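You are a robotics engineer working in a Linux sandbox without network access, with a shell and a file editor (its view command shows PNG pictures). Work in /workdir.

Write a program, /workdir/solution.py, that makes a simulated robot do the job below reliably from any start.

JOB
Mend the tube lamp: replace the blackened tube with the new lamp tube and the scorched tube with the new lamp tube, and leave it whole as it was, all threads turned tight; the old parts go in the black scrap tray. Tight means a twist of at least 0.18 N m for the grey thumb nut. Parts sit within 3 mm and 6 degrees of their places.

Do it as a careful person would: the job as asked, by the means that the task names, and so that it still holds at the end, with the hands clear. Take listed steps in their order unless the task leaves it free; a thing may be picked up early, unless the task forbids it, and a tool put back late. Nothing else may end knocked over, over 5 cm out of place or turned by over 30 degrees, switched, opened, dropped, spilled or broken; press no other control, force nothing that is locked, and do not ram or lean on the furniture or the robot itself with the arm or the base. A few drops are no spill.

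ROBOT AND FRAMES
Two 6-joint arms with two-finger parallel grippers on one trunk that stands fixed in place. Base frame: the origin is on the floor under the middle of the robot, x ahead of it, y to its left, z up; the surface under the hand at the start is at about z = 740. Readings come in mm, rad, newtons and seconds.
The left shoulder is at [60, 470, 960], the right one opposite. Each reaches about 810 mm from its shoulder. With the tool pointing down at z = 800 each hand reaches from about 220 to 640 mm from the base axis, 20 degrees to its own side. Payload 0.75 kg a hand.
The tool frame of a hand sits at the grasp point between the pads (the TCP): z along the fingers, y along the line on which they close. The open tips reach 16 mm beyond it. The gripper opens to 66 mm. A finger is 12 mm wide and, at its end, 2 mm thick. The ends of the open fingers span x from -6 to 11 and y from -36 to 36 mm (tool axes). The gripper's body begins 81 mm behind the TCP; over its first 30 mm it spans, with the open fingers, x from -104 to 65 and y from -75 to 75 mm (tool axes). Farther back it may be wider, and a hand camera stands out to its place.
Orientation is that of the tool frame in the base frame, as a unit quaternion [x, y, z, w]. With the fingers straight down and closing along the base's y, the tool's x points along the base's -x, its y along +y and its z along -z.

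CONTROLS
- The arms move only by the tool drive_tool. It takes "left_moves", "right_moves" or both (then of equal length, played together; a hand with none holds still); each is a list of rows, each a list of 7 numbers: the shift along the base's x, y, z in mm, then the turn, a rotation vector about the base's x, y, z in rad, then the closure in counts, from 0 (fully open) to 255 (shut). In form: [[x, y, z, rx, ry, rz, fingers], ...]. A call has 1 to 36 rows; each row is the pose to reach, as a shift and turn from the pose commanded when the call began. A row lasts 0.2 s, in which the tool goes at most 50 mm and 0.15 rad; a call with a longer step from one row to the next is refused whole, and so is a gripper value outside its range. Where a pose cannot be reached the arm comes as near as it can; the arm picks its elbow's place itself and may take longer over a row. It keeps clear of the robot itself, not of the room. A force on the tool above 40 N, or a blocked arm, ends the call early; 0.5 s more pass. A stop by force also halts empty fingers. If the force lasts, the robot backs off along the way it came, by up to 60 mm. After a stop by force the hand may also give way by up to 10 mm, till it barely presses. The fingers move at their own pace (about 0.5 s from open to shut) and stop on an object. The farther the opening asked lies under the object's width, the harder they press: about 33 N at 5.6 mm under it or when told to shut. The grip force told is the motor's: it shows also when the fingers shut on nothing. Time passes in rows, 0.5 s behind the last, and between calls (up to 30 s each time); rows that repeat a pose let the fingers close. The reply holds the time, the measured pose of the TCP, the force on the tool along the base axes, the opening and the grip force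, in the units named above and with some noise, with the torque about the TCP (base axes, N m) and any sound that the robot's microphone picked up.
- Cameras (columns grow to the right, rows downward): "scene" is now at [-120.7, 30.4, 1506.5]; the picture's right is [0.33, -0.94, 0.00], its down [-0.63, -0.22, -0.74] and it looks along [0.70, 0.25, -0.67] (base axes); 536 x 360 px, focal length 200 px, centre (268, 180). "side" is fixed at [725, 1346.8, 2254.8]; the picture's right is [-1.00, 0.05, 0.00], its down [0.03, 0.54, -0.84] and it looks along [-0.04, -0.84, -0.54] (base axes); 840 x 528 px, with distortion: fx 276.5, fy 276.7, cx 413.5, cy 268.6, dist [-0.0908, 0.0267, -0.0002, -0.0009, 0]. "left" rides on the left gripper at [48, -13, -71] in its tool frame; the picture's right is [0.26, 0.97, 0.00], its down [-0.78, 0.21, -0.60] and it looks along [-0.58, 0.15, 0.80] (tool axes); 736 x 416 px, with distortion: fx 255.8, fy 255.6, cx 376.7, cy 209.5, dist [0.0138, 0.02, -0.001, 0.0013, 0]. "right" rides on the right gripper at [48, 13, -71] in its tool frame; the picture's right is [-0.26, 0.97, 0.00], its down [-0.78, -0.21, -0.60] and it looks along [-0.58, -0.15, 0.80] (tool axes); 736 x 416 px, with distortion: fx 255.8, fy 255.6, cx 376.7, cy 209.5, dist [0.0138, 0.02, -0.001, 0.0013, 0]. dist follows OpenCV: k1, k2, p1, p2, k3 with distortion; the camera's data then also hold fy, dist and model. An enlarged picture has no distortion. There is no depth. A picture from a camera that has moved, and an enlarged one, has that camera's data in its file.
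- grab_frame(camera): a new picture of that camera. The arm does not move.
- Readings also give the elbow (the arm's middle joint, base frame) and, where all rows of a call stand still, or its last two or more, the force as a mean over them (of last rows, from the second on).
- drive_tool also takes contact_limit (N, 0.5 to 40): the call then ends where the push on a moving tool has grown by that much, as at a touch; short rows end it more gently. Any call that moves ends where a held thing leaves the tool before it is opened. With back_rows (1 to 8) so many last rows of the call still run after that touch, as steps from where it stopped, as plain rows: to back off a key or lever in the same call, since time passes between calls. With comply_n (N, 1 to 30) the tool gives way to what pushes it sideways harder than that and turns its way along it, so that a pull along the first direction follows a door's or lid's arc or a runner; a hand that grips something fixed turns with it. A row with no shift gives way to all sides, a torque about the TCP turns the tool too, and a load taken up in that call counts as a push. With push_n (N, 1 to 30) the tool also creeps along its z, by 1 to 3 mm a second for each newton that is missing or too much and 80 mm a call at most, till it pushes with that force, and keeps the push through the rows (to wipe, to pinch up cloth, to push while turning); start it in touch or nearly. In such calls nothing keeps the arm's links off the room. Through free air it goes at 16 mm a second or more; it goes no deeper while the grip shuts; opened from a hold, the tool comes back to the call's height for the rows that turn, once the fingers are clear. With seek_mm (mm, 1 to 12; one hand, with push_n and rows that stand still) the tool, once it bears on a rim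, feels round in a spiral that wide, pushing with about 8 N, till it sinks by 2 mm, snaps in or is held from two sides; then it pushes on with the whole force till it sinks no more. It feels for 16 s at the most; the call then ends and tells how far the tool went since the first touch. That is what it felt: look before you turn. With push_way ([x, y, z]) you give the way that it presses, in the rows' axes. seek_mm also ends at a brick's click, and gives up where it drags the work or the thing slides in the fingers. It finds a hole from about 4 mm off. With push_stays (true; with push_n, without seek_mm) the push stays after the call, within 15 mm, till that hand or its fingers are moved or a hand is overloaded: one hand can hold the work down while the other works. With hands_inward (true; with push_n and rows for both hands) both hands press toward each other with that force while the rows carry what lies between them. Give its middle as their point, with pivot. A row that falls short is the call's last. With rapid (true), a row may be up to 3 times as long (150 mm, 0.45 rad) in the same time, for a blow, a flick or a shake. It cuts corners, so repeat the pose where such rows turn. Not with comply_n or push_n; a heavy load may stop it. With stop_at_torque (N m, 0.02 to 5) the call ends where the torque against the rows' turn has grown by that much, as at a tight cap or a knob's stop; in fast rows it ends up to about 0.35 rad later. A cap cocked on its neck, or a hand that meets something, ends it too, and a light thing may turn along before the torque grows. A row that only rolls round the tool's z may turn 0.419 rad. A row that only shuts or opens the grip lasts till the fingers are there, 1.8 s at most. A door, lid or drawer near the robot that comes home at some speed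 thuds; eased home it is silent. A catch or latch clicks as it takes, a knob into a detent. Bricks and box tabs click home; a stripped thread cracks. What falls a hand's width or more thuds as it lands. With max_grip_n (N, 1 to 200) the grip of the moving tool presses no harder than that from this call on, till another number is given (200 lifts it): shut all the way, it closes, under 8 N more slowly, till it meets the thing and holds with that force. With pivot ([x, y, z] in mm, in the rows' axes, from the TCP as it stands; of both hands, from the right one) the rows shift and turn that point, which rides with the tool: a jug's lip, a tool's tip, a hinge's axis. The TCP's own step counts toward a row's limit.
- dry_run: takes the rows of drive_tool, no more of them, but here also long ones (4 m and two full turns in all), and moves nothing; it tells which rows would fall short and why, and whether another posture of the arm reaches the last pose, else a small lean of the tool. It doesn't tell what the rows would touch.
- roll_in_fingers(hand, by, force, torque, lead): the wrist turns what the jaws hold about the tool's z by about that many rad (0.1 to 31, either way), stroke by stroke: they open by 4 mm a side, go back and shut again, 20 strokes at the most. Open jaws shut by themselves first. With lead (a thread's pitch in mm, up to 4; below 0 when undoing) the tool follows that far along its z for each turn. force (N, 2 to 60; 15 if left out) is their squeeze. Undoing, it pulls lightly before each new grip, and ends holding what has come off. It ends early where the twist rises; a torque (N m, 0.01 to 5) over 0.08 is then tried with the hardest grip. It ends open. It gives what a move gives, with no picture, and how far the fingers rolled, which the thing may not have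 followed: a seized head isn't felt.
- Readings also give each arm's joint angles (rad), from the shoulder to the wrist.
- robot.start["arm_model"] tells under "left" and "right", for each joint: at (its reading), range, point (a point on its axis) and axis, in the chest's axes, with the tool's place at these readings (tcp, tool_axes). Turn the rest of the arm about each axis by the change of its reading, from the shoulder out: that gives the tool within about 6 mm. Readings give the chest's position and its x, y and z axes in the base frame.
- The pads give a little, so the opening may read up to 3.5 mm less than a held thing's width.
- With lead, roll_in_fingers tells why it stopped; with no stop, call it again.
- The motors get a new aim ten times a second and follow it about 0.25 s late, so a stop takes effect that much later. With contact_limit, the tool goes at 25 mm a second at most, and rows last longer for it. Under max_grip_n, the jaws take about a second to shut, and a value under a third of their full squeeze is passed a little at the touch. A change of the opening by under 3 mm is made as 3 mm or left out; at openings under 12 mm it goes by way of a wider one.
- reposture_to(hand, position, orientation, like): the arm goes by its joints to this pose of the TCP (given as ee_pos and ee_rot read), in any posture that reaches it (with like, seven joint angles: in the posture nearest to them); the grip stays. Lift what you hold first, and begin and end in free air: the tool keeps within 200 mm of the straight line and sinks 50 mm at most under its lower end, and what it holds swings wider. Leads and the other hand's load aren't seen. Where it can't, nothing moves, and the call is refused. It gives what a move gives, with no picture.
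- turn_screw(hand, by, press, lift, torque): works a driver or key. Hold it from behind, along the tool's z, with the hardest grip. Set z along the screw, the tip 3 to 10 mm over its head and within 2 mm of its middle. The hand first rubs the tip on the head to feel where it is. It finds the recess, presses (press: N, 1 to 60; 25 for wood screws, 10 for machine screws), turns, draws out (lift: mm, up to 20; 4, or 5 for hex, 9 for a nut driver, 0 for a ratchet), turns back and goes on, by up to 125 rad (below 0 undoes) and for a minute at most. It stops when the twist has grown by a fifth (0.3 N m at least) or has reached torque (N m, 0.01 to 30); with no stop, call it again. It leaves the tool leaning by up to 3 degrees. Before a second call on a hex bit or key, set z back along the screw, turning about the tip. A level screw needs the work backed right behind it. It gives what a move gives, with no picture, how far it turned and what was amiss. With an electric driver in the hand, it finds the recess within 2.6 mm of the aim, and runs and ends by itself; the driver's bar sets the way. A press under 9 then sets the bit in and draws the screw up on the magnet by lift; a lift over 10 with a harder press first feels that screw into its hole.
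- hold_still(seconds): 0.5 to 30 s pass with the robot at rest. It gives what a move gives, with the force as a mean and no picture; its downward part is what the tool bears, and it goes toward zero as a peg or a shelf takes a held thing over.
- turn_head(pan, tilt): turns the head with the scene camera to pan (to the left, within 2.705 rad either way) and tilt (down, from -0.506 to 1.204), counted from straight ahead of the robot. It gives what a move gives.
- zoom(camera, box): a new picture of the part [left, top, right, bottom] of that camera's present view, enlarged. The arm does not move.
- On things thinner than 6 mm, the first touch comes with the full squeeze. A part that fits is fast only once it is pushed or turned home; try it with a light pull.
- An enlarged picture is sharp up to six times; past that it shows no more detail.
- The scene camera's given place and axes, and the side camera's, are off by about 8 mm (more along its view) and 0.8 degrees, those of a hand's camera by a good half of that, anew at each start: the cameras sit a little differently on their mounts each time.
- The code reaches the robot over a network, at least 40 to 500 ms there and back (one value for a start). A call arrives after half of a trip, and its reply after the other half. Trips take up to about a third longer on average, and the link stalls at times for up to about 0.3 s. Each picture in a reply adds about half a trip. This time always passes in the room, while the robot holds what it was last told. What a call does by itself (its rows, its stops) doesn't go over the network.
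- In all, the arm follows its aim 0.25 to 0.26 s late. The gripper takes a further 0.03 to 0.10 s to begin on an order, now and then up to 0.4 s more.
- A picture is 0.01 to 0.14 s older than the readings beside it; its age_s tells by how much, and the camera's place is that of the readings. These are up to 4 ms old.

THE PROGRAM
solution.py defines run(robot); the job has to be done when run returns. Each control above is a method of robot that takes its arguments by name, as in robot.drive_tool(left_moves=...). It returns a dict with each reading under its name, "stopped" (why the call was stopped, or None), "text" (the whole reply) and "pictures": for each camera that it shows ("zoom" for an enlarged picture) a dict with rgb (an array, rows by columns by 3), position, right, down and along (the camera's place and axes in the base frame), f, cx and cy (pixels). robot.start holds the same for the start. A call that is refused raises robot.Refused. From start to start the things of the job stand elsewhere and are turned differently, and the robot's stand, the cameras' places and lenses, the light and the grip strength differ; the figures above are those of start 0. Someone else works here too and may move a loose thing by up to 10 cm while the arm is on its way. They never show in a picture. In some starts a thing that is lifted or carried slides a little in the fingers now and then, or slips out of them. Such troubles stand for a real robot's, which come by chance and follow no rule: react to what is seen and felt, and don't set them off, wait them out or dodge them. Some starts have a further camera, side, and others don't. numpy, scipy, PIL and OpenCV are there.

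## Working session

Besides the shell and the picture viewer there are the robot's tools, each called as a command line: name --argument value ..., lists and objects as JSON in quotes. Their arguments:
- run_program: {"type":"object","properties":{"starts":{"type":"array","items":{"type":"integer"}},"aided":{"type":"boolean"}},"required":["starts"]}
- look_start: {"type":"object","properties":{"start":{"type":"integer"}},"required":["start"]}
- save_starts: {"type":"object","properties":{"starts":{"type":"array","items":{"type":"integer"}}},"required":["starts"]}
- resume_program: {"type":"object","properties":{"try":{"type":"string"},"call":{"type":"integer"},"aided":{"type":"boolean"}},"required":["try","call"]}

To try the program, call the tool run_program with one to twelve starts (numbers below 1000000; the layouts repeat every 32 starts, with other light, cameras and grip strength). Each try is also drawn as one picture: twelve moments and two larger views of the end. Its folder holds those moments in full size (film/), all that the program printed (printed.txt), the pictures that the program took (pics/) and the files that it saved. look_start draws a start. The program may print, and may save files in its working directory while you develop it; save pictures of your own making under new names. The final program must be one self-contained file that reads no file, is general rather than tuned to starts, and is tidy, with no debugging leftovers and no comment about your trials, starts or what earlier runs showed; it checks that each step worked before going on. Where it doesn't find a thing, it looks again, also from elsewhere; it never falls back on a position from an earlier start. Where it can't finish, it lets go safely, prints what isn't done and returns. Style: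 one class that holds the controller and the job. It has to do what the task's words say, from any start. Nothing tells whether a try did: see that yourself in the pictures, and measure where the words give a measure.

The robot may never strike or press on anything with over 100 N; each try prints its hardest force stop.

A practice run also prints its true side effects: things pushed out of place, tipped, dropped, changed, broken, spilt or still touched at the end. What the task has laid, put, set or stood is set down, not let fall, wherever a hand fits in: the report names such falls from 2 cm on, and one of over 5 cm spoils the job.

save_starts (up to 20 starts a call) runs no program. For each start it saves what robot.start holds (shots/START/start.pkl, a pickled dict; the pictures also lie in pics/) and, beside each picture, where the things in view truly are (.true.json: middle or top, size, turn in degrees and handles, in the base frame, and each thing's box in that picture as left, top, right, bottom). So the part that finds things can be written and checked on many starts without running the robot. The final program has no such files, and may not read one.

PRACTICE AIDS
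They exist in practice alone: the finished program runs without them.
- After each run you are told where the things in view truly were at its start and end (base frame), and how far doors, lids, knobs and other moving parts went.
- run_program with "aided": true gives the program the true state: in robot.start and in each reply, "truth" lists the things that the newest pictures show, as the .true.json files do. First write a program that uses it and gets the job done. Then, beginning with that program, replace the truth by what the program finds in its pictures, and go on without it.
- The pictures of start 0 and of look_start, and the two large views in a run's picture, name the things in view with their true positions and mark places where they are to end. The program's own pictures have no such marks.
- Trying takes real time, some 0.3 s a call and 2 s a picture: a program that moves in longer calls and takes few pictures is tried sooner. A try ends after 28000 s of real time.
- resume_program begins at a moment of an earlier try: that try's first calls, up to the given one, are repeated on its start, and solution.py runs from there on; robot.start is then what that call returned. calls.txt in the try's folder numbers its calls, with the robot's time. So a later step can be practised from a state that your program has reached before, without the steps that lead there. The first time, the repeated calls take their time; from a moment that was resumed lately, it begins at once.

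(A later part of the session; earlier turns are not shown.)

```bash
cd /workdir && cat src/b_vision.py && cat off2.py t59.py rep.py | head -120
```

```text
# ---------------------------------------------------------------- edge models and pictures

def edge(points, along, faces, radius=0.0, kind="edge"):
    """Samples of one edge. kind: edge, seam (a dark line), rim (dark to its left) or outline (of a cylinder)."""
    points = np.array(points, float)
    spread, fill = partial(np.full, points.shape, dtype=float), partial(np.full, len(points))
    return dict(points=points, along=spread(along), face1=spread(faces[0]), face2=spread(faces[-1]),
                radius=fill(float(radius)), pitch=fill(np.linalg.norm(np.diff(points, axis=0), axis=1).mean()),
                seam=fill(kind == "seam"), rim=fill(kind == "rim"), outline=fill(kind == "outline"))


def line(start, end, faces, count, **options):
    start, end = np.array(start, float), np.array(end, float)
    steps = (np.arange(count)[:, None] + 0.5) / count
    return edge(start + steps * (end - start), unit(end - start), faces, **options)


def ring(centre, radius, count, end=0):
    """A level circle; with end, the part of an upright cylinder's top (1) or foot (-1) that lies on its outline."""
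    angles = np.arange(count) * 2 * np.pi / count
    radial = np.c_[np.cos(angles), np.sin(angles), 0 * angles]
    return edge(centre + radius * radial, np.cross(Z, radial), [end * Z, radial] if end else [Z], 0.01 * abs(end))


def model(edges, solids=(), centre=(0, 0, 0)):
    fields = {key: np.concatenate([e[key] for e in edges]) for key in edges[0]}
    return Record(solids=[np.array(s, float) for s in solids], centre=np.array(centre, float), **fields)


def hidden(points, eye, solids):
    sight = eye - points
    sight[abs(sight) < 1e-6] = 1e-6
    length = np.linalg.norm(sight, axis=1)
    result = np.zeros(len(points), bool)
    for low, high in solids:
        a, b = (low + 0.7 - points) / sight, (high - 0.7 - points) / sight
        enter, leave = np.minimum(a, b).max(1), np.maximum(a, b).min(1)
        result |= (leave > np.maximum(enter, 0)) & (enter < 1) & (leave * length > 1.5)
    return result


def seen_from(shape, eye):
    """The model's edge points as they appear from an eye, and which of them show."""
    sight = unit(eye - shape.points)
    a, b = (sight * shape.face1).sum(1), (sight * shape.face2).sum(1)
    outward = unit(np.cross(sight, shape.along))
    outward *= np.where(((shape.face1 + shape.face2) * outward).sum(1) < 0, -1, 1)[:, None]
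    shows = np.where(shape.radius != 0, (np.minimum(a, b) < 0.1) & (np.maximum(a, b) > -0.1),
                     np.maximum(a, b) > 0.08) | shape.outline
    points = shape.points + outward * shape.radius[:, None]
    return points, shows & ~hidden(points, eye, shape.solids)


def make_view(picture, pose):
    image = cv2.GaussianBlur(np.ascontiguousarray(picture["rgb"], np.uint8), (0, 0), 0.8)
    return Record(pose=pose, image=image, size=np.array(image.shape[1::-1]),
                  focal=np.array([picture["f"], picture.get("fy", picture["f"])], float),
                  centre=np.array([picture["cx"], picture["cy"]]) - 0.5,
                  lens=np.array(picture.get("dist", np.zeros(5)), float),
                  blocked=np.zeros(image.shape[:2], np.uint8))


def pixels(view, points):
    local = apply(inverse(view.pose), points)
    depth = np.maximum(local[..., 2], 2.0)
    x, y, k = local[..., 0] / depth, local[..., 1] / depth, view.lens
    r = np.minimum(x * x + y * y, 4)
    scale = 1 + r * (k[0] + r * k[1])
    return np.stack([x * scale + 2 * k[2] * x * y + k[3] * (r + 2 * x * x),
                     y * scale + k[2] * (r + 2 * y * y) + 2 * k[3] * x * y], -1) * view.focal + view.centre


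def in_picture(view, spots, margin=4):
    return ((spots > margin) & (spots < view.size - 1 - margin)).all(-1)


def is_clear(view, spots):
    cells = np.clip(spots, 0, view.size - 1).astype(int)
    return in_picture(view, spots) & (view.blocked[cells[..., 1], cells[..., 0]] == 0)


def block(view, points):
    """Mark what the convex hull of the points covers in a view."""
    spots = np.clip(pixels(view, points), -20000, 20000)
    cv2.fillConvexPoly(view.blocked, cv2.convexHull(spots.astype(np.int32)), 1)


def project(view, shape, pose):
    points, shows = seen_from(shape, apply(inverse(pose), view.pose[:3, 3]))
    world = apply(pose, points)
    depth = apply(inverse(view.pose), world)[:, 2]
    spots = pixels(view, world)
    tangent = pixels(view, world + shape.along @ pose[:3, :3].T) - spots
    length = np.linalg.norm(tangent, axis=1)
    index = np.flatnonzero(shows & (depth > 20) & (length * depth > 0.2 * view.focal[0]) & in_picture(view, spots))
    return Record(total=shows.sum(), points=points[index], spots=spots[index], clear=is_clear(view, spots[index]),
                  normal=unit(tangent[index])[:, ::-1] * [-1, 1], seam=shape.seam[index], rim=shape.rim[index],
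                  weight=np.minimum(1, length * shape.pitch / 5)[index])


def find_edges(view, samples, reach):
    """The four strongest edges across each sample: their places along its normal, and a belief in each."""
    steps = np.arange(-reach - 2, reach + 3)
    grid = (samples.spots[:, None] + steps[:, None] * samples.normal[:, None]).astype(np.float32)
    side = (samples.normal[:, None, ::-1] * [1, -1]).astype(np.float32)
    profile = np.mean([cv2.remap(view.image, grid + k * side, None, cv2.INTER_LINEAR, borderMode=cv2.BORDER_REPLICATE)
                       for k in (-3, -1.5, 0, 1.5, 3)], axis=0, dtype=np.float32)
    blocked = cv2.remap(view.blocked, grid, None, cv2.INTER_NEAREST, borderValue=1)[:, 2:-2]
    grey = np.pad(profile.mean(2), ((0, 0), (1, 1)), "edge")
    strength = np.where(samples.seam[:, None], np.minimum(grey[:, 4:], grey[:, :-4]) - grey[:, 2:-2],
                        np.linalg.norm(profile[:, 2:] - profile[:, :-2], axis=2) / 2)
    strength = np.where(samples.rim[:, None], grey[:, 3:-1] - grey[:, 1:-3] - 8, strength)
    a, b, c = strength[:, :-2], strength[:, 1:-1], strength[:, 2:]
    peaks = np.where((b >= a) & (b > c) & (b > 2) & (blocked == 0), b, 0) * samples.clear[:, None]
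    places = steps[2:-2] + 0.5 * (a - c) / np.minimum(a - 2 * b + c, -1e-6)
    best = np.argsort(-peaks, axis=1)[:, :4]
    peaks = np.take_along_axis(peaks, best, 1)
    samples.found = (samples.spots * samples.normal).sum(1)[:, None] + np.take_along_axis(places, best, 1)
    samples.belief = peaks / (peaks + 5)
    samples.washed_out = profile.min((1, 2)) > 240


def track(views, shape, guess, doubt, reaches=(14, 7, 4, 3), start=None):
    """Fit a model's pose to the edges in the views. doubt: mm and degrees along the model's axes.

    The result tells the share of the edges in view that match, and how much of the whole model they cover."""
    prior = np.diag(1 / np.r_[doubt[:3], np.radians(doubt[3:])] ** 2)
    pose = guess if start is None else start
    offset = about(-shape.centre, inverse(guess) @ pose)
    x = np.r_[offset[:3, 3], rotvec(offset)]
    for reach in reaches:
        used = [(view, project(view, shape, pose)) for view in views]
        used = [(view, s) for view, s in used if s.clear.sum() > 3]
        if not used:
            return Record(pose=guess, score=0.0, share=0.0, support=0.0, cover=0.0, spread=np.array(doubt))
        for view, s in used:
            find_edges(view, s, reach)
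        for blur in np.geomspace(reach * 0.6, max(reach * 0.22, 0.7), 5):
            matrix, pull = prior.copy(), -prior @ x
            for view, s in used:
                probes = s.points + np.vstack([np.zeros(3), 0.1 * np.eye(3)])[:, None]
                across = (pixels(view, apply(pose, probes)) * s.normal).sum(2)
                slope = (across[1:] - across[0]).T / 0.1
                s.rows = np.c_[slope, np.cross(s.points - shape.centre, slope)]
                s.miss = s.found - across[0][:, None]
                match = s.belief * np.exp(-0.5 * (s.miss / blur) ** 2)
                s.match = match / (match.sum(1)[:, None] + 0.15)
                weight = 0.3 * s.weight / blur ** 2
                matrix += s.rows.T @ (s.rows * (weight * s.match.sum(1))[:, None])
                pull += s.rows.T @ (weight * (s.match * s.miss).sum(1))
            x = x + np.linalg.solve(matrix, pull)
            pose = guess @ about(shape.centre, shift(*x[:3]) @ rotation(x[3:]))
    match = np.concatenate([s.match.max(1) for _, s in used])
    weight = np.concatenate([s.weight * s.clear for _, s in used])
    weight[np.concatenate([s.washed_out for _, s in used]) & (match < 0.5)] *= 0.25
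    support = weight @ (match > 0.5)
    return Record(pose=pose, score=weight @ (1.5 * match - 0.5) - 0.5 * x @ prior @ x, support=support,
                  share=support / weight.sum(), cover=(match > 0.5).sum() / sum(s.total for _, s in used),
                  spread=np.sqrt(np.diag(np.linalg.inv(matrix))) * [1, 1, 1, 57.3, 57.3, 57.3])


def edge_maps(image, blocked, blur):
    """For eight directions, how much of an edge with that normal lies near each pixel."""
    gx, gy = cv2.Sobel(image, cv2.CV_32F, 1, 0) / 8, cv2.Sobel(image, cv2.CV_32F, 0, 1) / 8
    total = np.sqrt((gx ** 2 + gy ** 2).sum(2))
    maps = []
    for angle in np.arange(8) * np.pi / 8:
        part = np.linalg.norm(gx * np.float32(np.cos(angle)) + gy * np.float32(np.sin(angle)), axis=2)
        part = np.where((part > 0.93 * total) & (blocked == 0), part / (part + 6), 0).astype(np.float32)
        maps.append(cv2.GaussianBlur(cv2.dilate(part, np.ones((3, 3))), (0, 0), blur))
    return np.array(maps)


def direction_bins(normals):
    return np.round(np.arctan2(normals[:, 1], normals[:, 0]) / np.pi * 8).astype(int) % 8


def peaks_of(score, count, apart=9):
    rows, columns = np.nonzero(score == cv2.dilate(score, np.ones((apart, apart))))
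    order = np.argsort(-score[rows, columns])[:count]
    return list(zip(rows[order], columns[order]))


def best_of(fits):
    return max(fits, key=lambda fit: fit.score, default=None)


def locate(view, shape, guess, doubt, reach=30, swing=False):
    """Like track, but first slides the model over the picture by up to `reach` pixels.

    With swing, the camera's own turn is in doubt as well as the thing's place."""
    maps = np.pad(edge_maps(view.image, view.blocked, 2), ((0, 0), (reach, reach), (reach, reach)))
    eye, centre = view.pose[:3, 3], apply(guess, shape.centre)
    sight, leeway = unit(centre - eye), guess[:3, :3] * doubt[:3]
    slope = (pixels(view, centre + 0.01 * leeway.T) - pixels(view, centre)).T / 0.01
    gain = leeway @ np.linalg.pinv(slope)
    depth_step = sight * min(10, 1 / norm(np.linalg.solve(leeway, sight)))
    starts = []
    for nearer in (0, -1, 1):
        for spin in (0, -doubt[5], doubt[5]):
            base = shift(*nearer * depth_step) @ guess @ about(shape.centre, turn(Z, spin))
            s = project(view, shape, base)
            score = np.zeros((2 * reach + 1, 2 * reach + 1), np.float32)
            for (u, v), k, weight in zip(s.spots.astype(int) + reach, direction_bins(s.normal), s.weight):
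                score += weight * maps[k, v - reach:v + reach + 1, u - reach:u + reach + 1]
            for v, u in peaks_of(score, 3):
                slide = gain @ [u - reach, v - reach]
                starts.append((score[v, u], shift(*slide) @ base))
                if swing:
                    pan = rotation(np.cross(sight, unit(centre + slide - eye)))
                    starts.append((score[v, u], about(eye, pan) @ base))
    starts = [guess] + [pose for _, pose in sorted(starts, key=lambda start: -start[0])[:16 if swing else 8]]
    fit = best_of(track([view], shape, guess, doubt, (8, 4, 3), start) for start in starts)
    return best_of([fit, track([view], shape, guess, doubt, start=fit.pose)])


def top_view(view, height, low, high, cell):
    """The view laid on a level plane: the picture, and where it shows nothing."""
    xs, ys = np.meshgrid(np.arange(low[0], high[0], cell), np.arange(low[1], high[1], cell))
    points = np.dstack([xs, ys, np.full(xs.shape, height)])
    spots = pixels(view, points)
    steep = unit(view.pose[:3, 3] - points)[..., 2] > 0.5
    shown = is_clear(view, spots) & steep & (apply(inverse(view.pose), points)[..., 2] > 20)
    return cv2.remap(view.image, spots.astype(np.float32), None, cv2.INTER_LINEAR), (~shown).astype(np.uint8)


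def search(view, shape, low, high, yaws, cell, count, floor=TABLE):
    """Places where a model might stand on a floor, from a view laid on the plane of its top."""
    level = shape.centre[2]
    points, shows = seen_from(shape, shape.centre + 2000 * Z)
    shows &= (abs(points[:, 2] - level) < 10) & (abs(shape.along[:, 2]) < 0.5)
    margin = int(np.linalg.norm(points[shows, :2], axis=1).max() / cell) + 2
    image, blind = top_view(view, floor + level, np.array(low) - margin * cell, np.array(high) + margin * cell, cell)
    blind = cv2.dilate(blind, np.ones((3, 3)))
    maps = np.where(blind, np.float32(0.08), edge_maps(image, blind, 1.5))
    height, width = np.array(blind.shape) - 2 * margin
    scores = np.zeros((len(yaws), height, width), np.float32)
    for score, yaw in zip(scores, yaws):
        spots = np.round(apply(turn(Z, yaw), points[shows])[:, :2] / cell).astype(int) + margin
        bins = direction_bins(apply(turn(Z, yaw + 90), shape.along[shows]))
        for (u, v), k, pitch in zip(spots, bins, shape.pitch[shows]):
            score += np.float32(pitch) * maps[k, v:v + height, u:u + width]
    return [shift(low[0] + u * cell, low[1] + v * cell, floor) @ turn(Z, yaws[scores[:, v, u].argmax()])
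            for v, u in peaks_of(scores.max(0), count, 5)]


def tint(colours):
    """Redness and yellowness, whatever the brightness."""
    return -np.diff(np.log(np.asarray(colours) + 8.0), axis=-1)


def wood_likeness(views, lamp):
    """For one camera's views laid on the table: near 1 where they show wood, less elsewhere, nan where blind."""
    label = apply(lamp, [[s * 115, y, FLANGE] for s in SIDES for y in (105, 120, 135)])
    white = np.median(tint(np.concatenate([sample(view, label) for view in views] + [[[200] * 3]])), axis=0)
    tints = []
    for view in views:
        view = Record(**{**vars(view), "blocked": view.blocked.copy()})
        block(view, apply(lamp, corners(*LAMP_BOX)))
        image, blind = top_view(view, TABLE, MAP_LOW, MAP_HIGH, MAP_CELL)
        tints.append(np.where((blind | (image.min(2) > 215))[..., None], np.nan, tint(image) - white))
    tints = np.array(tints, np.float32)
    middle = tints[:, (abs(MAP_POINTS[..., :2] - [450, 150]) < [150, 500]).all(2)].reshape(-1, 2)
    wood = np.median(middle[middle[:, 1] > np.nanmedian(middle[:, 1])], axis=0)
    return (tints @ wood - abs(tints @ [wood[1], -wood[0]])) / (wood @ wood)


def sample(view, points):
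    spots = pixels(view, points)
    cells = spots[is_clear(view, spots)].round().astype(int)
    return view.image[cells[:, 1], cells[:, 0]]

from lib import *
import pickle, glob, os, time
ARMS={n:Record(name=n,sign=g,shoulder=np.array([60.,-470*g,960])) for n,g in (('left',-1),('right',1))}
def views(run):
    """n -> view (with .entry)"""
    L=pickle.load(open(f'runs/{run}/log.pkl','rb'))['views']; fs=sorted(glob.glob(f'runs/{run}/pics/*.png')+glob.glob(f'runs/{run}/pics/*.jpg'))
    import json
    pos={}
    for f in fs:
        j=os.path.splitext(f)[0]+'.json'
        if os.path.exists(j): pos.setdefault(tuple(np.round(json.load(open(j))['position'],1)),[]).append(f)
    out={}
    for e in L:
        c=pos.get(tuple(np.round(e['picture']['position'],1)))
        if c: e['file']=c.pop(0) if len(c)>1 else c[0]; out[e['n']]=e
    return out
def view(e,masked=True):
    p=dict(e['picture'],rgb=cv2.imread(e['file'])[...,::-1].copy()); arm=ARMS[e['arm']]
    tool=forward(arm,e['q']+e['offsets']); v=make_view(p,tool@e['camera']); v.tool,v.width,v.picture,v.arm,v.n=tool,e['width'],p,arm,e['n']
    if masked: Mender.mask_fingers(None,v)
    return v
def sheet(ims,cols=2,name='v/a.png'):
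    ims=list(ims)+[0*ims[0]]*(-len(ims)%cols); cv2.imwrite(name,np.vstack([np.hstack(ims[i:i+cols]) for i in range(0,len(ims),cols)]))
from off2 import *
def load(f):
    m=Mender.__new__(Mender); m.__dict__.update(pickle.load(open(f,'rb'))); return m
def options(m,socket,places,tilts,B=((2,0),(-18,0),(-18,35),(0,35),(-30,70),(-30,120)),G=25):
    arm,lamp=m.right,resting(m.lamp); grips=[];info=[]
    for swing,lean,roll in tilts:
        tilt=hand([0,0,0],swing,lean)@turn(Z,roll); tips=apply(tilt,TIPS)
        grips+=list(facing(arm,lamp@np.array(places))@shift(*-tips[tips[:,2].argmin()])@tilt); info+=[(*p[:2,3],swing,lean,roll) for p in places]
    grips=np.array(grips); info=np.array(info)
    ok=m.hand_is_clear(grips,(m.room(),80),(-m.from_edge,45))&(m.lifted_margin(arm,grips,30)>0.05)&(abs(solve(arm,grips)[:,5])<2.7)
    busy=[lamp@SOCKETS[socket]@shift(0,y,z)@BASE_GRIP for y,z in B]
    if not ok.any(): return info[:0]
    gaps=hand_gaps(grips[ok],busy)
    return np.c_[info[ok],gaps][gaps>G]
if __name__=='__main__':
  tilts=list(product(range(-40,61,20),range(20,61,10),(0,90,-90,150,-150)))
  for f in sorted(glob.glob('runs/04[04]_start*/state_open_up.pkl')):
    m=load(f); lamp=resting(m.lamp); s=f[5:17]+' lamp %s %.0f'%(lamp[:2,3].round(),yaw_of(lamp))
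    for socket in (0,2):
        xs=SOCKETS[socket][0,3]; s+=' | lev %.0f %.0f'%(waist_lever(m.left,lamp@SOCKETS[socket]),waist_lever(m.right,lamp@SOCKETS[socket]))
        for y,z in ((125,108),(-80,88.5)):
            o=options(m,socket,[shift(xs+d,y,z) for d in range(0,101,25)],tilts)
            if len(o):
                b=o[(abs(o[:,0]-xs)+o[:,3]/5+abs(o[:,2])/20+abs(o[:,4])/100).argmin()]; s+=' d%.0f(%d,%d,%d)'%(b[0]-xs,*b[2:5])
            else: s+=' none'
    print(s)
def rep(f,a,b,n=1):
    s=open(f).read(); assert s.count(a)>=1,('missing',a[:60]); assert n==0 or s.count(a)==n,('count',s.count(a),a[:60]); open(f,'w').write(s.replace(a,b))
def meth(f,name,new):
    """replace def name (method or function) by new text"""
    import re
    s=open(f).read(); m=re.search(r'^( *)def '+name+r'\(',s,re.M); assert m,name
    ind=len(m.group(1)); e=re.search(r'\n+(?= {0,%d}\S)|\Z'%ind,s[m.end():]); 
    open(f,'w').write(s[:m.start()]+new.strip('\n')+s[m.end()+e.start():]+('' if e.group(0) else '\n'))
```

```bash
cd /workdir && cat src/c_models.py && cat dev/devlib.py dev/all.py dev/x72.py
```

```text
# ---------------------------------------------------------------- the things
# The lamp's frame, which its seated hood and reflector share, has its origin on the table between the two studs,
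# x to the lamp's right and y to its rear.

SIDES = (-1, 1)
STUD_X, STUD_TOP, FLANGE = 122.0, 119.0, 108.0
NUT_WIDTH, BASE_WIDTH, GLASS_WIDTH = 24.5, 30.8, 25.5
SLOTS = [shift(x, 60, 22) for x in (-29, 29)]
SOCKETS = [shift(x, 85, 66) for x in (-75, -25, 25, 75)]
LAMP_BOX = (-135, -87, 0), (135, 153, 118)
HOOD_BOX = (-133, -85, 88.5), (133, 85, 134)
REFLECTOR_BOX = (-113, -75, 57), (113, 75, 99)
TRAY_BOX = (-66, -105, 0), (66, 105, 29)
TUBE_BOX = (-16, -140, -10), (16, 13, 10)
NUT_BOX = (-13, -13, 0), (13, 13, 14)


def finger_model(width):
    edges, inner = [], width / 2
    for s in SIDES:
        edges += [line([-2.7, s * (inner + 0.4), 12], [-22.9, s * (inner + 5.9), -44], [Z], 30, kind="outline"),
                  line([8.7, s * (inner + 2.8), 14.2], [15.1, s * (inner + 16), -17], [Z], 24, kind="outline"),
                  line([0.1, s * inner, 15.95], [6.9, s * inner, 15.95], [Z], 8, kind="outline")]
    return model(edges)


def finger_hulls(width):
    blade = [[-1, -0.7, 17], [10.5, -0.7, 17], [10.5, 3, 17], [17, 16, -14], [20, 22, -35], [19, 4.5, -35],
             [-29, 6, -58], [-29, 20, -58]]
    root = [[18, 5, -30], [18, 28, -30], [25, 5, -38], [25, 28, -38], [27, 6, -50], [27, 32, -50],
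            [22, 7, -62], [26, 45, -64], [-29, 7, -62], [-29, 45, -62]]
    return [(np.array(hull) + [TIPS[0, 0], width / 2, 0]) * [1, s, 1] for s in SIDES for hull in (blade, root)]


def box_edges(low, high, radius=0.0, pitch=3.0):
    """The twelve edges of a box, rounded by a radius."""
    middle, half = (np.array(low) + high) / 2, (np.array(high) - low) / 2 - radius
    edges = []
    for along, a, b in ((X, Y, Z), (Y, Z, X), (Z, X, Y)):
        count = max(3, int(2 * round(half @ along) / pitch))
        for s, t in product(SIDES, SIDES):
            edges.append(line(middle + half * (s * a + t * b - along), middle + half * (s * a + t * b + along),
                              [s * a, t * b], count, radius=radius))
    return edges


def hood_edges():
    """Two flat flanges, an arch between them, a lip all round and a handle on top."""
    wide, deep, seam, arch, lip = 132.3, 83.7, 110.0, 7.6, 89.0
    across = np.linspace(-0.97, 0.97, 40)
    edges = []
    for s in SIDES:
        edges += [line([s * wide, -deep, FLANGE], [s * wide, deep, FLANGE], [Z, s * X], 30),
                  line([s * wide, -deep, lip], [s * wide, deep, lip], [s * X], 20),
                  line([s * seam, -deep, FLANGE], [s * seam, deep, FLANGE], [Z], 24, kind="seam"),
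                  line([-36.5, s * 5.1, 130], [36.5, s * 5.1, 130], [Z, s * Y], 14, radius=4),
                  line([s * 35.5, -7.1, 130], [s * 35.5, 7.1, 130], [Z, s * X], 4, radius=4),
                  edge(np.c_[across * seam, 0 * across + s * deep, FLANGE + arch * (1 - across ** 2)], X, [Z, s * Y]),
                  line([-wide, s * deep, lip], [wide, s * deep, lip], [s * Y], 40)]
        edges += [line([s * seam, t * deep, FLANGE], [s * wide, t * deep, FLANGE], [Z, t * Y], 5) for t in SIDES]
    solids = [([-wide, -deep, lip], [wide, deep, FLANGE]), ([-39.5, -9.1, 110], [39.5, 9.1, 133]),
              ([-70, -deep, 100], [70, deep, FLANGE + 0.7 * arch])]
    return edges, solids


def rear_edges():
    """The housing behind the hood, with the label on its top."""
    wide, back, top, label = 130.6, 149.1, 108.3, 100.2
    edges = [line([3 - wide, back - 2, top - 2], [wide - 3, back - 2, top - 2], [Z, Y], 40, radius=2)]
    edges += [line([-label, y, top], [label, y, top], [Z], 30) for y in (96.2, 141.2)]
    for s in SIDES:
        edges += [line([s * (wide - 2), 86.7, top - 2], [s * (wide - 2), back - 3, top - 2], [Z, s * X], 12, radius=2),
                  line([s * label, 96.2, top], [s * label, 141.2, top], [Z], 8)]
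    return edges, [([-wide, 82.7, 0], [wide, back, top])]


def frame_edges():
    """The side walls with their studs, and the bar across the front."""
    outer, inner, deep, top = 132.0, 113.6, 84.0, 87.7
    edges = [line([-outer, -deep, top], [outer, -deep, top], [Z, -Y], 40),
             line([-105, -76.7, 88.5], [105, -76.7, 88.5], [Z, Y], 34)]
    solids = [([-outer, -deep, 80], [outer, -76.7, 88.5])]
    for s in SIDES:
        edges += [line([s * outer, -deep, top], [s * outer, deep, top], [Z, s * X], 30),
                  line([s * inner, -75, top], [s * inner, 80, top], [Z, -s * X], 30)]
        edges += [line([s * STUD_X, 0, top + 4], [s * STUD_X, 0, STUD_TOP - 1], [ZERO], 6, radius=3 * t, kind="outline")
                  for t in SIDES]
        solids.append(np.sort([[s * inner, -deep, 0], [s * outer, deep, top]], 0))
    return edges, solids


def tube_edges(with_plug=False):
    """The tube, with the origin where its plug leaves its base and the plug along y."""
    base, plug = ([-16, -24, -10], [16, 0, 10]), ([-6.6, 0, -5.4], [6.6, 13, 5.4])
    edges = box_edges(*base, radius=3, pitch=2.7) + box_edges(*plug, pitch=2.7) * with_plug
    glass = []
    for x in (-7.2, 7.2):
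        edges += [line([x, -26, 0], [x, -135, 0], [ZERO], 24, radius=6 * t, kind="outline") for t in SIDES]
        edges.append(line([x - 3, -137, 0], [x + 3, -137, 0], [-Y], 3, radius=3, kind="outline"))
        glass.append(([x - 4.6, -138, -4.6], [x + 4.6, -24, 4.6]))
    return edges, [base, plug, *glass]


def reflector_edges():
    wide, deep, top = 112.8, 74.6, 84.5
    handle = [-25, -4, top], [25, 4, 98.9]
    edges = box_edges(*handle)
    for s in SIDES:
        edges += [line([s * wide, -deep, top], [s * wide, deep, top], [Z], 30),
                  line([-wide, s * deep, top], [wide, s * deep, top], [Z], 44)]
    return edges, [handle]


def moved(edges, solids, offset):
    return [{**e, "points": e["points"] + offset} for e in edges], [np.array(s) + offset for s in solids]


def assembly(parts, centre):
    return model(sum((edges for edges, _ in parts), []), sum((solids for _, solids in parts), []), centre)


def closed_lamp():
    return assembly([hood_edges(), rear_edges()], (0, 0, FLANGE))


def open_lamp(sockets=(), reflector=False):
    """The lamp without its hood, with its reflector or with tubes in the given sockets."""
    tubes = [moved(*tube_edges(), SOCKETS[k][:3, 3]) for k in sockets]
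    return assembly([frame_edges(), rear_edges(), *tubes] + [reflector_edges()] * reflector, (0, 20, 88))


def hood_model():
    edges, solids = hood_edges()
    return model(edges + [ring([s * STUD_X, 0, FLANGE], 3.2, 10) for s in SIDES], solids, (0, 0, FLANGE))


def reflector_model():
    return model(*reflector_edges(), (0, 0, 86))


def tube_model(with_plug=True):
    return model(*tube_edges(with_plug), (0, -12, 0))


def nut_model():
    return model([ring(13.5 * Z, 12.72, 61, 1), ring(ZERO, 12.72, 61, -1), ring(14 * Z, 3.3, 10)], centre=14 * Z)


def scrap_model():
    """The black tray: the inside of its rim and the outside of its foot."""
    edges = []
    for out, half, length in ((X, 64, 104), (Y, 104, 64)):
        for way in (-out, out):
            along = (length - 10) * np.cross(Z, way)
            for middle, face in ((half * way + 29 * Z, 0.15 * Z - way), ((half - 0.5) * way, way)):
                edges.append(line(middle - along, middle + along, [face], round(length / 20) * 8, kind="rim"))
    return model(edges, centre=(0, 0, 29))


def stock_model():
    """The blue tray with the new tubes in it."""
    edges = []
    for across, along, half, length in ((X, Y, 65, 90), (Y, X, 100, 55)):
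        for out in (-across, across):
            for inset, z, faces in ((0, 11.5, [Z, out]), (3, 11.5, [Z, -out]), (2, 0, [out])):
                middle = (half - inset) * out + z * Z
                edges.append(line(middle - length * along, middle + length * along, faces, length // 3 + 3))
    return assembly([(edges, []), *[moved(*tube_edges(with_plug=True), slot[:3, 3]) for slot in SLOTS]], (0, 0, 20))

# ---- dev only
import pickle, time, sys, contextlib, traceback, base64, zlib
np.set_printoptions(precision=1, suppress=True, linewidth=190)
def draw(view, items, sc=1):
    im = cv2.resize(cv2.cvtColor(view.picture['rgb'], cv2.COLOR_RGB2BGR), None, fx=sc, fy=sc, interpolation=cv2.INTER_CUBIC)
    for shape, pose in items:
        s = project(view, shape, pose)
        if not len(s.spots): continue
        find_edges(view, s, 3); miss = abs(s.found - (s.spots * s.normal).sum(1)[:, None]); good = ((miss < 1.3) & (s.belief > 0)).any(1)
        for p, g, c in zip(s.spots, good, s.clear):
            if c: cv2.circle(im, tuple(np.int32(((p + .5) * sc - .5) * 16)), 13, (0, 170, 0) if g else (0, 0, 255), -1, cv2.LINE_AA, 4)
    return im
class Dev(Mender):
    def __init__(s, robot):
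        s.truth = robot.start.get('truth'); s.ncall = 0; s.log = []; s.moves = []
        class Tap:
            start = robot.start
            Refused = robot.Refused
            def __getattr__(t, name):
                def f(**k):
                    s.ncall += 1
                    r = getattr(robot, name)(**k)
                    if r.get('truth'): s.truth = r['truth']
                    extra = [l for l in r['text'].split('\n') if not l.startswith(('time_s', 'left_', 'right_', 'chest', 'head pan', 'picture', 'stops so far')) and 'joints allow' not in l and l.strip()]
                    if extra and name != 'grab_frame': print(f'    <{s.ncall}>', ' '.join(extra)[:200])
                    return r
                return f
        super().__init__(Tap())
    def look(s, arm, masked=True):
        v = super().look(arm, masked)
        v.n = s.ncall
        p = {k: x for k, x in v.picture.items() if k != 'rgb'}
        s.log.append(dict(n=s.ncall, arm=arm.name, q=v.q, offsets=arm.offsets.copy(), camera=arm.camera.copy(), width=v.width, picture=p, held=arm.held if arm.thing else None, lamp=s.lamp and s.lamp.pose, items=[]))
        return v
    def note(s, arm, goal, free):
        r = s.reading
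        s.moves.append(dict(n=s.ncall, arm=arm.name, q=s.joints(arm), goal=goal, cmd=arm.command.copy(), way=arm.way.copy(), free=free, F=r[arm.name + '_wrist_force'], T=r[arm.name + '_torque']))
    def debug(s, tag, view, shape, fit, before):
        d = inverse(before @ shift(*shape.centre)) @ fit.pose @ shift(*shape.centre)
        print(f'  [{view.n}] {view.arm.name[0]} {tag} share {fit.share:.2f} sup {fit.support:.0f} sc {fit.score:.0f} cov {fit.cover:.2f} sp {max(fit.spread[:2]):.1f} moved', d[:3, 3], np.degrees(rotvec(d)))
        for e in s.log:
            if e['n'] == view.n: e['items'].append((tag, inverse(view.pose) @ fit.pose))
        cv2.imwrite(f'd{view.n:04d}_{tag.replace(" ", "_")}.jpg', draw(view, [(shape, fit.pose)]))
    def show(s, arm, tag='', frame=np.eye(4)):
        r = s.reading; T = inverse(frame) @ s.tool(arm); h = arm.name
        print(f"[{s.ncall}] {h[0]} {tag} t={r['time_s']:.0f} p={T[:3,3]} F={np.array(r[h+'_wrist_force'])} Tz={r[h+'_torque'][2]} w={r[h+'_gripper_width']} f={r[h+'_finger_force']}")
    def tubes(s, tag, name='lamp tube'):
        if s.truth is None: return
        T = s.truth or []
        L = [t for t in T if t['name'] == 'tube lamp']
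        print('   TRUTH', tag, L and (L[0]['centre'], L[0]['yaw']), L and [(apply(inverse(shift(*L[0]['centre']) @ turn(Z, L[0]['yaw'])), t['centre']).round().tolist(), t['yaw'], t['tilt']) for t in T if t['name'] == name])
    def checkpoint(s, name):
        st = {k: v for k, v in s.__dict__.items() if k not in ('robot', 'reading', 'views', 'moves', 'log', 'truth', 'replies')}
        pickle.dump(st, open(f'state_{name}.pkl', 'wb')); print('CHECKPOINT', name, s.ncall, s.reading['time_s'])
    def restore(s):
        n = s.ncall; s.__dict__.update(pickle.loads(zlib.decompress(base64.b64decode(STATE)))); s.ncall += n
        for t in [s.lamp, s.hood, s.reflector, s.stock, s.scrap, *getattr(s, 'nuts', [])]:
            if t: vars(t).update({**vars(make_thing('', 0, 0, t.pose)), **vars(t)})
        if s.reflector: s.reflector.way, s.hood.way = REFLECTOR_WAY, HOOD_WAY
    def dump(s):
        pickle.dump(dict(views=s.log, moves=s.moves), open('log.pkl', 'wb'))
def develop(robot, *steps):
    with open('out.txt', 'w', buffering=1) as out, contextlib.redirect_stdout(out):
        m = Dev(robot)
        try:
            if 'STATE' in globals(): m.restore()
            for step in steps:
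                step(m) if callable(step) else (getattr(m, step)(), m.checkpoint(step))
            print('ALL DONE')
        except Exception: traceback.print_exc(file=out)
        finally: m.dump()
def run(robot):
    develop(robot, lambda m: m.mend())
def run(robot):
    def fresh(m):
        for nut in m.nuts: nut.shape = nut_model()
    develop(robot, fresh, 'change_tubes', 'close_up')
```

```bash
cd /workdir && grep -nE "Trying|Stopped|While|mended|thud|left the|slid" runs/044_start210/out.txt | cut -c1-200; grep -nE "Trying|Stopped|While|mended|thud|left the|slid" runs/044_start215/out.txt | cut -c1-200; grep -lE "slipped out" runs/04[0-6]_start*/out.txt
```

```text
261:Trying again: the reflector doesn't sit in its place
276:    <571> stopped in row 7 (right hand): the held thing left the tool; the commanded pose is now the measured one
277:Trying again: the reflector slipped out of the fingers
287:    <602> stopped in row 19 (right hand): the held thing left the tool; the commanded pose is now the measured one
288:Trying again: the reflector slipped out of the fingers
293:Trying again: the reflector is not where it seemed to be
297:Trying again: the reflector has gone from its place
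305:Trying again: the reflector is not where it seemed to be
316:Stopped because a step failed six times. Not done: close the lamp; put the lamp back in its place.
67:    <203> stopped in row 10 (left hand): the held thing left the tool; the commanded pose is now the measured one
68:Trying again: the left arm was stopped
249:Trying again: the hands are in each other's way
281:Trying again: the hood has gone from its place
288:Trying again: the hood is out of this grip's reach
304:Stopped because the hood is out of reach. Not done: close the lamp; put the lamp back in its place.
runs/040_start172/out.txt
runs/042_start190/out.txt
runs/044_start210/out.txt
```

```bash
cd /workdir && sed -n 240,316p runs/044_start210/out.txt | grep -v "gap" | cut -c1-190; echo; sed -n 60,75p runs/044_start215/out.txt | cut -c1-170;  sed -n 240,304p runs/044_start215/out.txt | grep -vE "way|TRUTH" | cut -c1-170
```

```text
CHECKPOINT change_tubes 496 1039.8
  [499] r fix lamp share 0.92 sup 308 sc 213 cov 0.39 sp 0.2 moved [ 1.7 -0.4 -0.3] [ 0.1 -0.2  0. ]
  [502] r fix reflector share 0.99 sup 120 sc 87 cov 0.61 sp 0.4 moved [ 0.6  0.  -1.4] [-5.3 -0.6  0.1]
  [504] r fix reflector share 0.95 sup 103 sc 72 cov 0.51 sp 0.2 moved [-0.6 -0.1  0. ] [0.2 0.2 0. ]
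  [506] r fix reflector share 0.92 sup 86 sc 57 cov 0.45 sp 0.3 moved [-0.2  0.1 -0.1] [-0.   0.  -0.3]
[506] r closed in t=1063 p=[-0.3 -0.1 -0.6] F=[1.3 0.2 3.2] Tz=0.07 w=26.0 f=0.0
[507] r grasped reflector t=1065 p=[  3.1   0.5 107. ] F=[3.  0.2 3. ] Tz=0.11 w=7.2 f=33.1
  [509] r held reflector share 0.91 sup 67 sc 44 cov 0.34 sp 0.3 moved [-2.   0.3  0. ] [0.  0.3 0. ]
  [511] r held reflector share 0.84 sup 64 sc 38 cov 0.32 sp 0.3 moved [ 0.4  0.3 -0.1] [-0.1 -0.3  0. ]
[518] r lead [ 1.3  0.5 12.6] t=1086 p=[  5.4  -0.6 119.8] F=[ 7.4 14.9 -3.1] Tz=0.06 w=7.2 f=33.0
[519] r way [ 1.9 -0.2  3.2] [ 2.5 -2.4 -0.1] short -1.8 t=1088 p=[  5.9  -1.3 110.3] F=[-0.3 -1.3  1.7] Tz=0.04 w=7.2 f=33.3
[520] r way [0.7 0.7 3.1] [ 2.5 -2.5  0. ] short -1.9 t=1089 p=[  4.7  -0.4 110.2] F=[ -9.6 -19.2   1.5] Tz=-0.04 w=7.2 f=32.8
[521] r way [0.6 1.3 2.7] [ 2.6 -0.2 -0.2] short 1.8 t=1091 p=[  5.2   0.2 109.7] F=[5.2 7.5 0.1] Tz=0.08 w=7.2 f=32.9
[522] r way [ 0.5 -1.1  2.7] [ 2.5  0.3 -0.1] short 1.7 t=1092 p=[  5.3  -2.2 109.7] F=[ 7.8  4.1 -2.1] Tz=-0.03 w=7.2 f=33.6
[523] r way [ 0.7 -1.8 -0.9] [0.4 0.2 0.3] short 2.0 t=1094 p=[  5.4  -2.2 106.1] F=[ -6.1 -14.2   3.3] Tz=0.02 w=7.2 f=33.1
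   sits [ 2.3 -2.4  0. ] [ 1.8 -3.   1.8] [1.  0.3 0.1] [0.2 0.1 0.2] 0.90 92 0.86
   TRUTH sits ([397.0, 119.0, 799.0], -101.0) [([6.0, -35.0, 20.0], -101.0, 5)]
   sits [ 3.4 -1.8 -0.8] [ 2.3 -5.1  0.4] [0.8 0.3 0.2] [0.3 0.1 0.2] 0.96 118 0.94
   TRUTH sits ([397.0, 119.0, 799.0], -101.0) [([6.0, -35.0, 20.0], -101.0, 5)]
   sits [ 2.6 -1.7 -0.7] [ 2.3 -5.7  0.1] [0.6 0.3 0.2] [0.6 0.1 0.3] 0.97 140 0.90
   TRUTH sits ([397.0, 119.0, 799.0], -101.0) [([6.0, -35.0, 20.0], -101.0, 5)]
Trying again: the reflector doesn't sit in its place
  [542] r fix reflector share 0.95 sup 99 sc 68 cov 0.55 sp 0.4 moved [ 5.9 -1.5  5.1] [-0.5 -3.6  1.1]
  [544] r fix reflector share 0.89 sup 89 sc 59 cov 0.47 sp 0.3 moved [-3.5  1.1 -4.5] [ 2.2 -1.6 -1.4]
  [546] r fix reflector share 0.89 sup 86 sc 55 cov 0.44 sp 0.3 moved [-2.   0.3 -0. ] [-0.3 -0.   0.1]
[547] r closed in t=1144 p=[ 0.6 -0.3  1.2] F=[2.3 3.7 0.7] Tz=-0.01 w=27.2 f=0.0
[548] r grasped reflector t=1145 p=[  3.3  -0.2 104.9] F=[ -5.6 -10.9  -0.3] Tz=-0.04 w=7.2 f=32.9
  [550] r held reflector share 0.84 sup 62 sc 39 cov 0.31 sp 0.3 moved [0.2 0.3 0.1] [ 0.   0.3 -0.2]
  [552] r held reflector share 0.83 sup 61 sc 42 cov 0.31 sp 0.3 moved [ 0.3  0.3 -0. ] [ 0.   0.1 -0.3]
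[554] r down 1 t=1159 p=[-0.8 -1.3 -1.4] F=[-8.2 -1.5  4.7] Tz=0.1 w=7.2 f=32.7
  [561] r fix lamp share 0.91 sup 312 sc 216 cov 0.39 sp 0.2 moved [-0.9 -0.1  0.3] [ 0.  -0.  -0.2]
  [564] r fix reflector share 1.00 sup 121 sc 89 cov 0.61 sp 0.3 moved [ 2.9  2.1 -4.6] [-6.  -0.6  0.3]
  [566] r fix reflector share 0.96 sup 106 sc 74 cov 0.52 sp 0.2 moved [-0.6  0.1 -0. ] [ 0.3  0.2 -0.1]
  [568] r fix reflector share 0.86 sup 80 sc 53 cov 0.42 sp 0.3 moved [-0.6  0.4 -0.1] [ 0.2 -0.1 -0.1]
[569] r closed in t=1194 p=[ 1.1 -0.1  0.6] F=[-0.3 -0.1  1.6] Tz=0.13 w=26.2 f=0.1
[570] r grasped reflector t=1196 p=[  3.5   0.1 105.2] F=[-8.5 -0.2  3.5] Tz=0.02 w=7.2 f=32.8
    <571> stopped in row 7 (right hand): the held thing left the tool; the commanded pose is now the measured one
Trying again: the reflector slipped out of the fingers
  [586] r fix lamp share 0.92 sup 307 sc 209 cov 0.39 sp 0.2 moved [-0.1  0.1 -0. ] [0.  0.  0.1]
  [589] r fix reflector share 0.99 sup 136 sc 100 cov 0.70 sp 0.4 moved [  0.7  14.3 -47.2] [-0.8 -0.2 -1. ]
  [591] r fix reflector share 0.98 sup 100 sc 72 cov 0.55 sp 0.4 moved [ 0.2 -0.9 -0.1] [-0.1 -0.  -0.2]
  [593] r fix reflector share 0.92 sup 109 sc 77 cov 0.52 sp 0.2 moved [-0.4  0.3  0. ] [-0.2  0.2 -0. ]
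  [595] r fix reflector share 0.92 sup 90 sc 60 cov 0.46 sp 0.3 moved [-0.1  0.3 -0.1] [-0.3 -0.  -0.1]
[598] r closed in t=1246 p=[-0.4 -0.8 -0.6] F=[ 1.2 -0.5  2.5] Tz=0.13 w=26.0 f=0.2
[599] r grasped reflector t=1247 p=[  3.1   0.6 106.3] F=[-13.8  -0.9   2.5] Tz=-0.13 w=7.2 f=33.2
      loose 46.8 0.92 tight 45.4 0.91
  [601] r held reflector share 0.91 sup 68 sc 45 cov 0.33 sp 0.3 moved [-0.5  0.1  0. ] [-0.   0.2  0.3]
    <602> stopped in row 19 (right hand): the held thing left the tool; the commanded pose is now the measured one
Trying again: the reflector slipped out of the fingers
  [617] r fix lamp share 0.91 sup 308 sc 211 cov 0.39 sp 0.2 moved [0.2 0.  0.3] [ 0. -0.  0.]
  [620] r fix reflector share 0.70 sup 55 sc 21 cov 0.30 sp 1.1 moved [   4.3   24.9 -119.6] [10.8  2.4 -9.4]
  [622] r fix reflector share 0.57 sup 56 sc 16 cov 0.27 sp 0.5 moved [1.5 7.3 0.8] [-10.5  18.1   0.3]
  [624] r fix reflector share 0.59 sup 64 sc 21 cov 0.37 sp 0.6 moved [ 3.1 -1.1 -8.9] [ 6.2 -9.1 -4.8]
Trying again: the reflector is not where it seemed to be
  [635] r fix lamp share 0.88 sup 298 sc 202 cov 0.37 sp 0.2 moved [-0.   0.1 -0.1] [-0.1 -0.  -0. ]
  [638] r fix reflector share 0.58 sup 50 sc 15 cov 0.27 sp 0.6 moved [-6.5  0.9  1.5] [-0.4  0.5 -2.5]
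  [640] r fix reflector share 0.47 sup 38 sc 4 cov 0.19 sp 0.9 moved [6.2 5.6 6.3] [-2.4  5.6  0.9]
Trying again: the reflector has gone from its place
  [651] r fix lamp share 0.90 sup 315 sc 216 cov 0.39 sp 0.2 moved [-1.2  0.5  0.1] [ 0.1 -0.1  1.1]
  [654] r fix reflector share 0.51 sup 55 sc 15 cov 0.27 sp 0.7 moved [-4.9  9.6 -1.7] [0.4 5.6 2.2]
  [657] r find reflector share 0.85 sup 89 sc 53 cov 0.73 sp 1.4 moved [168.4 189.6  63.1] [-1.2 -4.9 19.1]
  [660] r fix reflector share 0.45 sup 46 sc 3 cov 0.27 sp 2.5 moved [-0.2  2.3  4.2] [-1.3 -9.3 -2.4]
  [663] r find reflector share 0.88 sup 74 sc 45 cov 0.83 sp 1.6 moved [19.2 12.8 -0.8] [-5.1 -2.3 -1. ]
  [666] r fix reflector share 0.46 sup 53 sc 3 cov 0.29 sp 1.2 moved [ 7.3 15.3 -4.6] [  5.  -19.4  -6.6]
  [669] r find reflector share 0.86 sup 72 sc 42 cov 0.80 sp 1.6 moved [1.4 1.3 0.2] [0.2 0.3 0.1]
Trying again: the reflector is not where it seemed to be
Traceback (most recent call last):
  File "solution.py", line 2138, in mend
    step()
    ~~~~^^
  File "solution.py", line 2114, in close_up
    self.attempt(self.refit_plate, plate)
    ~~~~~~~~~~~~^^^^^^^^^^^^^^^^^^^^^^^^^
  File "solution.py", line 2089, in attempt
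    raise RuntimeError("a step failed six times")
RuntimeError: a step failed six times
Stopped because a step failed six times. Not done: close the lamp; put the lamp back in its place.

  [186] l refine lamp share 0.88 sup 51 sc 33 cov 0.14 sp 0.6 moved [-0.7 -0.2  0. ] [-0.  -0.  -0.5]
[189] l undone 5.57 t=417 p=[-1.8  0.1 24.2] F=[ 6.8 -9.6  0.9] Tz=-0.02 w=24.8 f=22.9
[191] l pulled: gap 0.9 short 2.4 share 0.86 37 1.8 t=419 p=[-2.8  2.8 30.2] F=[-5.   8.3 -9.7] Tz=0.04 w=24.8 f=22.7
  [194] l refine lamp share 0.86 sup 51 sc 32 cov 0.14 sp 0.6 moved [-0.7 -0.7  0.1] [ 0.   0.  -0.1]
[197] l undone 6.49 t=433 p=[-3.   0.1 24.8] F=[ 0.1 -0.8 -2.7] Tz=0.02 w=25.2 f=22.8
[199] l pulled: gap 3.7 short 2.4 share 0.84 36 1.8 t=434 p=[-2.2  0.2 31.1] F=[ 2.1 -3.1 -4.3] Tz=-0.04 w=25.2 f=22.1
  [202] l refine lamp share 0.88 sup 53 sc 34 cov 0.14 sp 0.6 moved [ 0.  -0.3 -0.1] [-0.  0. -0.]
    <203> stopped in row 10 (left hand): the held thing left the tool; the commanded pose is now the measured one
Trying again: the left arm was stopped
  [218] l fix lamp share 0.95 sup 174 sc 115 cov 0.49 sp 0.3 moved [4.7 3.  0.8] [-0.2 -0.1  1.8]
  [220] l fix lamp share 0.89 sup 117 sc 78 cov 0.33 sp 0.4 moved [ 0.2  0.3 -0.2] [-0.1  0.  -0. ]
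  [222] l fix lamp share 0.83 sup 89 sc 58 cov 0.25 sp 0.5 moved [ 0.1 -0.  -0.3] [0.1 0.1 0.1]
[223] l closed in t=482 p=[ 0.3  0.3 -0.1] F=[ 2.8 -4.4 -1.6] Tz=-0.01 w=44.0 f=0.1
  [225] l refine lamp share 0.88 sup 53 sc 36 cov 0.14 sp 0.6 moved [ 0.5  0.1 -0.4] [ 0.2 -0.   0.1]
[227] l undone 7.42 t=491 p=[-2.5  0.1 27.6] F=[ 3.4 -5.6 -1.3] Tz=-0.04 w=24.4 f=22.8
[229] l pulled: gap 7.9 short 0.6 share 0.82 37 1.9 t=493 p=[-1.5 -0.3 33.8] F=[-8.1 11.4 -1.5] Tz=0.0 w=24.4 f=22.7
  [502] l refine lamp share 0.85 sup 150 sc 100 cov 0.21 sp 0.2 moved [-0.1  0.1  0.1] [0.  0.  0.1]
  [504] l held new tube share 0.90 sup 52 sc 33 cov 0.38 sp 0.8 moved [ 0.1  0.7 -0.2] [ 0.3 -0.2  0.4]
  [505] l refine lamp share 0.85 sup 151 sc 97 cov 0.21 sp 0.2 moved [-0.1  0.1 -0. ] [-0. -0. -0.]
[505] l push 0 [ 0.1 -1.2  1.1] t=1082 p=[25.  69.3 77.1] F=[-13.9  14.1   6.1] Tz=0.0 w=30.7 f=33.4
      gap 26.0
   seated? [ 0.1 -0.3  0.2] [-1.2 -0.2  0.1] 53
      gap 25.0
      gap 9.0
      gap 15.0
      gap 8.0
      gap 15.0
      gap 25.0
  [524] l fix lamp share 0.87 sup 208 sc 139 cov 0.29 sp 0.2 moved [ 0.3 -0.2 -0.1] [-0.2 -0.  -0.1]
   seated? [ 0.1 -0.3  0.3] [-1.1 -0.3  0.1] 51
CHECKPOINT scorc 529 1136.2
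CHECKPOINT change_tubes 531 1138.9
  [534] l fix lamp share 0.88 sup 345 sc 244 cov 0.43 sp 0.2 moved [-0.8 -0.3 -0.2] [0.5 0.2 0. ]
  [537] l fix reflector share 0.95 sup 111 sc 78 cov 0.55 sp 0.3 moved [-1.   2.5 -7.9] [-10.9   0.7   0.3]
  [539] l fix reflector share 0.95 sup 111 sc 80 cov 0.54 sp 0.3 moved [-0.1 -0.  -0.1] [0.1 0.  0. ]
  [541] l fix reflector share 0.97 sup 110 sc 80 cov 0.52 sp 0.2 moved [ 0.4  0.2 -0.6] [ 0.1 -0.3 -0.1]
  [543] l fix reflector share 0.88 sup 98 sc 62 cov 0.46 sp 0.2 moved [ 0.4  0.2 -0.3] [ 0.1 -0.2  0. ]
[544] l closed in t=1168 p=[-0.1  0.1 -0.2] F=[11.8 -2.8 -4. ] Tz=-0.02 w=28.9 f=0.0
[545] l grasped reflector t=1169 p=[  1.3   0.7 111.9] F=[12.6 -2.2  1.1] Tz=-0.02 w=7.8 f=33.1
      loose 40.1 0.85 tight 9.9 0.63
  [547] l held reflector share 0.85 sup 61 sc 40 cov 0.29 sp 0.2 moved [-0.4  0.1  7.6] [-0.8 -0.6  0. ]
      loose 46.1 0.91 tight 40.9 0.88
  [549] l held reflector share 0.91 sup 68 sc 46 cov 0.32 sp 0.2 moved [-0.3  0.2 -0.2] [-0.9  0.5  0.1]
[554] l lead [ 1.3 -0.  13.1] t=1186 p=[  2.7  -1.2 117.8] F=[ 6.  -6.3 -3.2] Tz=0.0 w=7.0 f=32.8
   sits [-0.3 -0.8  0.6] [-0.1 -1.3 -0.3] [0.9 0.2 0.2] [0.2 0.1 0.2] 0.96 66 0.92
CHECKPOINT reflector 564 1207.7
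  [567] r fix lamp share 0.95 sup 212 sc 141 cov 0.39 sp 0.4 moved [-0.4  0.2 -1.5] [ 0.1 -0.3 -0.1]
  [570] r fix hood share 0.93 sup 104 sc 69 cov 0.43 sp 0.9 moved [-0.2 -0.1  0.2] [ 0.  -0.8  0.1]
  [572] r fix hood share 0.36 sup 34 sc -6 cov 0.13 sp 7.1 moved [ 0.5 -9.4  7. ] [ 0.1  6.3 -0.6]
Trying again: the hood has gone from its place
  [583] r fix lamp share 0.94 sup 211 sc 138 cov 0.38 sp 0.4 moved [-0.1 -0.3 -0. ] [-0.2 -0.  -0.2]
  [586] r fix hood share 0.36 sup 37 sc -8 cov 0.15 sp 4.1 moved [  1.9 -10.6  -4.6] [ 0.2 15.6 -1. ]
  [589] r find hood share 0.62 sup 111 sc 47 cov 0.70 sp 0.8 moved [-68.1  64.3   0.1] [ 0.2  0.1 -0.5]
  [591] r find hood share 0.70 sup 108 sc 51 cov 0.60 sp 1.4 moved [-68.3  61.7   3. ] [-0.4 -0.2 -0.3]
  [593] r find hood share 0.79 sup 104 sc 62 cov 0.61 sp 0.9 moved [-68.4  64.6  -0.8] [ 0.3 -0.1 -0.6]
  [596] r fix hood share 0.94 sup 93 sc 62 cov 0.41 sp 1.0 moved [ 0.7 -1.2 -0. ] [-0.2  0.1  0.1]
Trying again: the hood is out of this grip's reach
Traceback (most recent call last):
  File "solution.py", line 2138, in mend
    step()
    ~~~~^^
  File "solution.py", line 2114, in close_up
    self.attempt(self.refit_plate, plate)
    ~~~~~~~~~~~~^^^^^^^^^^^^^^^^^^^^^^^^^
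  File "solution.py", line 2086, in attempt
    return step(*arguments)
  File "solution.py", line 1833, in refit_plate
    arm, grip = self.choose_grip(plate, resting(plate), resting(lamp))
                ~~~~~~~~~~~~~~~~^^^^^^^^^^^^^^^^^^^^^^^^^^^^^^^^^^^^^^
  File "solution.py", line 1397, in choose_grip
    raise RuntimeError(f"the {thing.name} is out of reach")
RuntimeError: the hood is out of reach
Stopped because the hood is out of reach. Not done: close the lamp; put the lamp back in its place.
```

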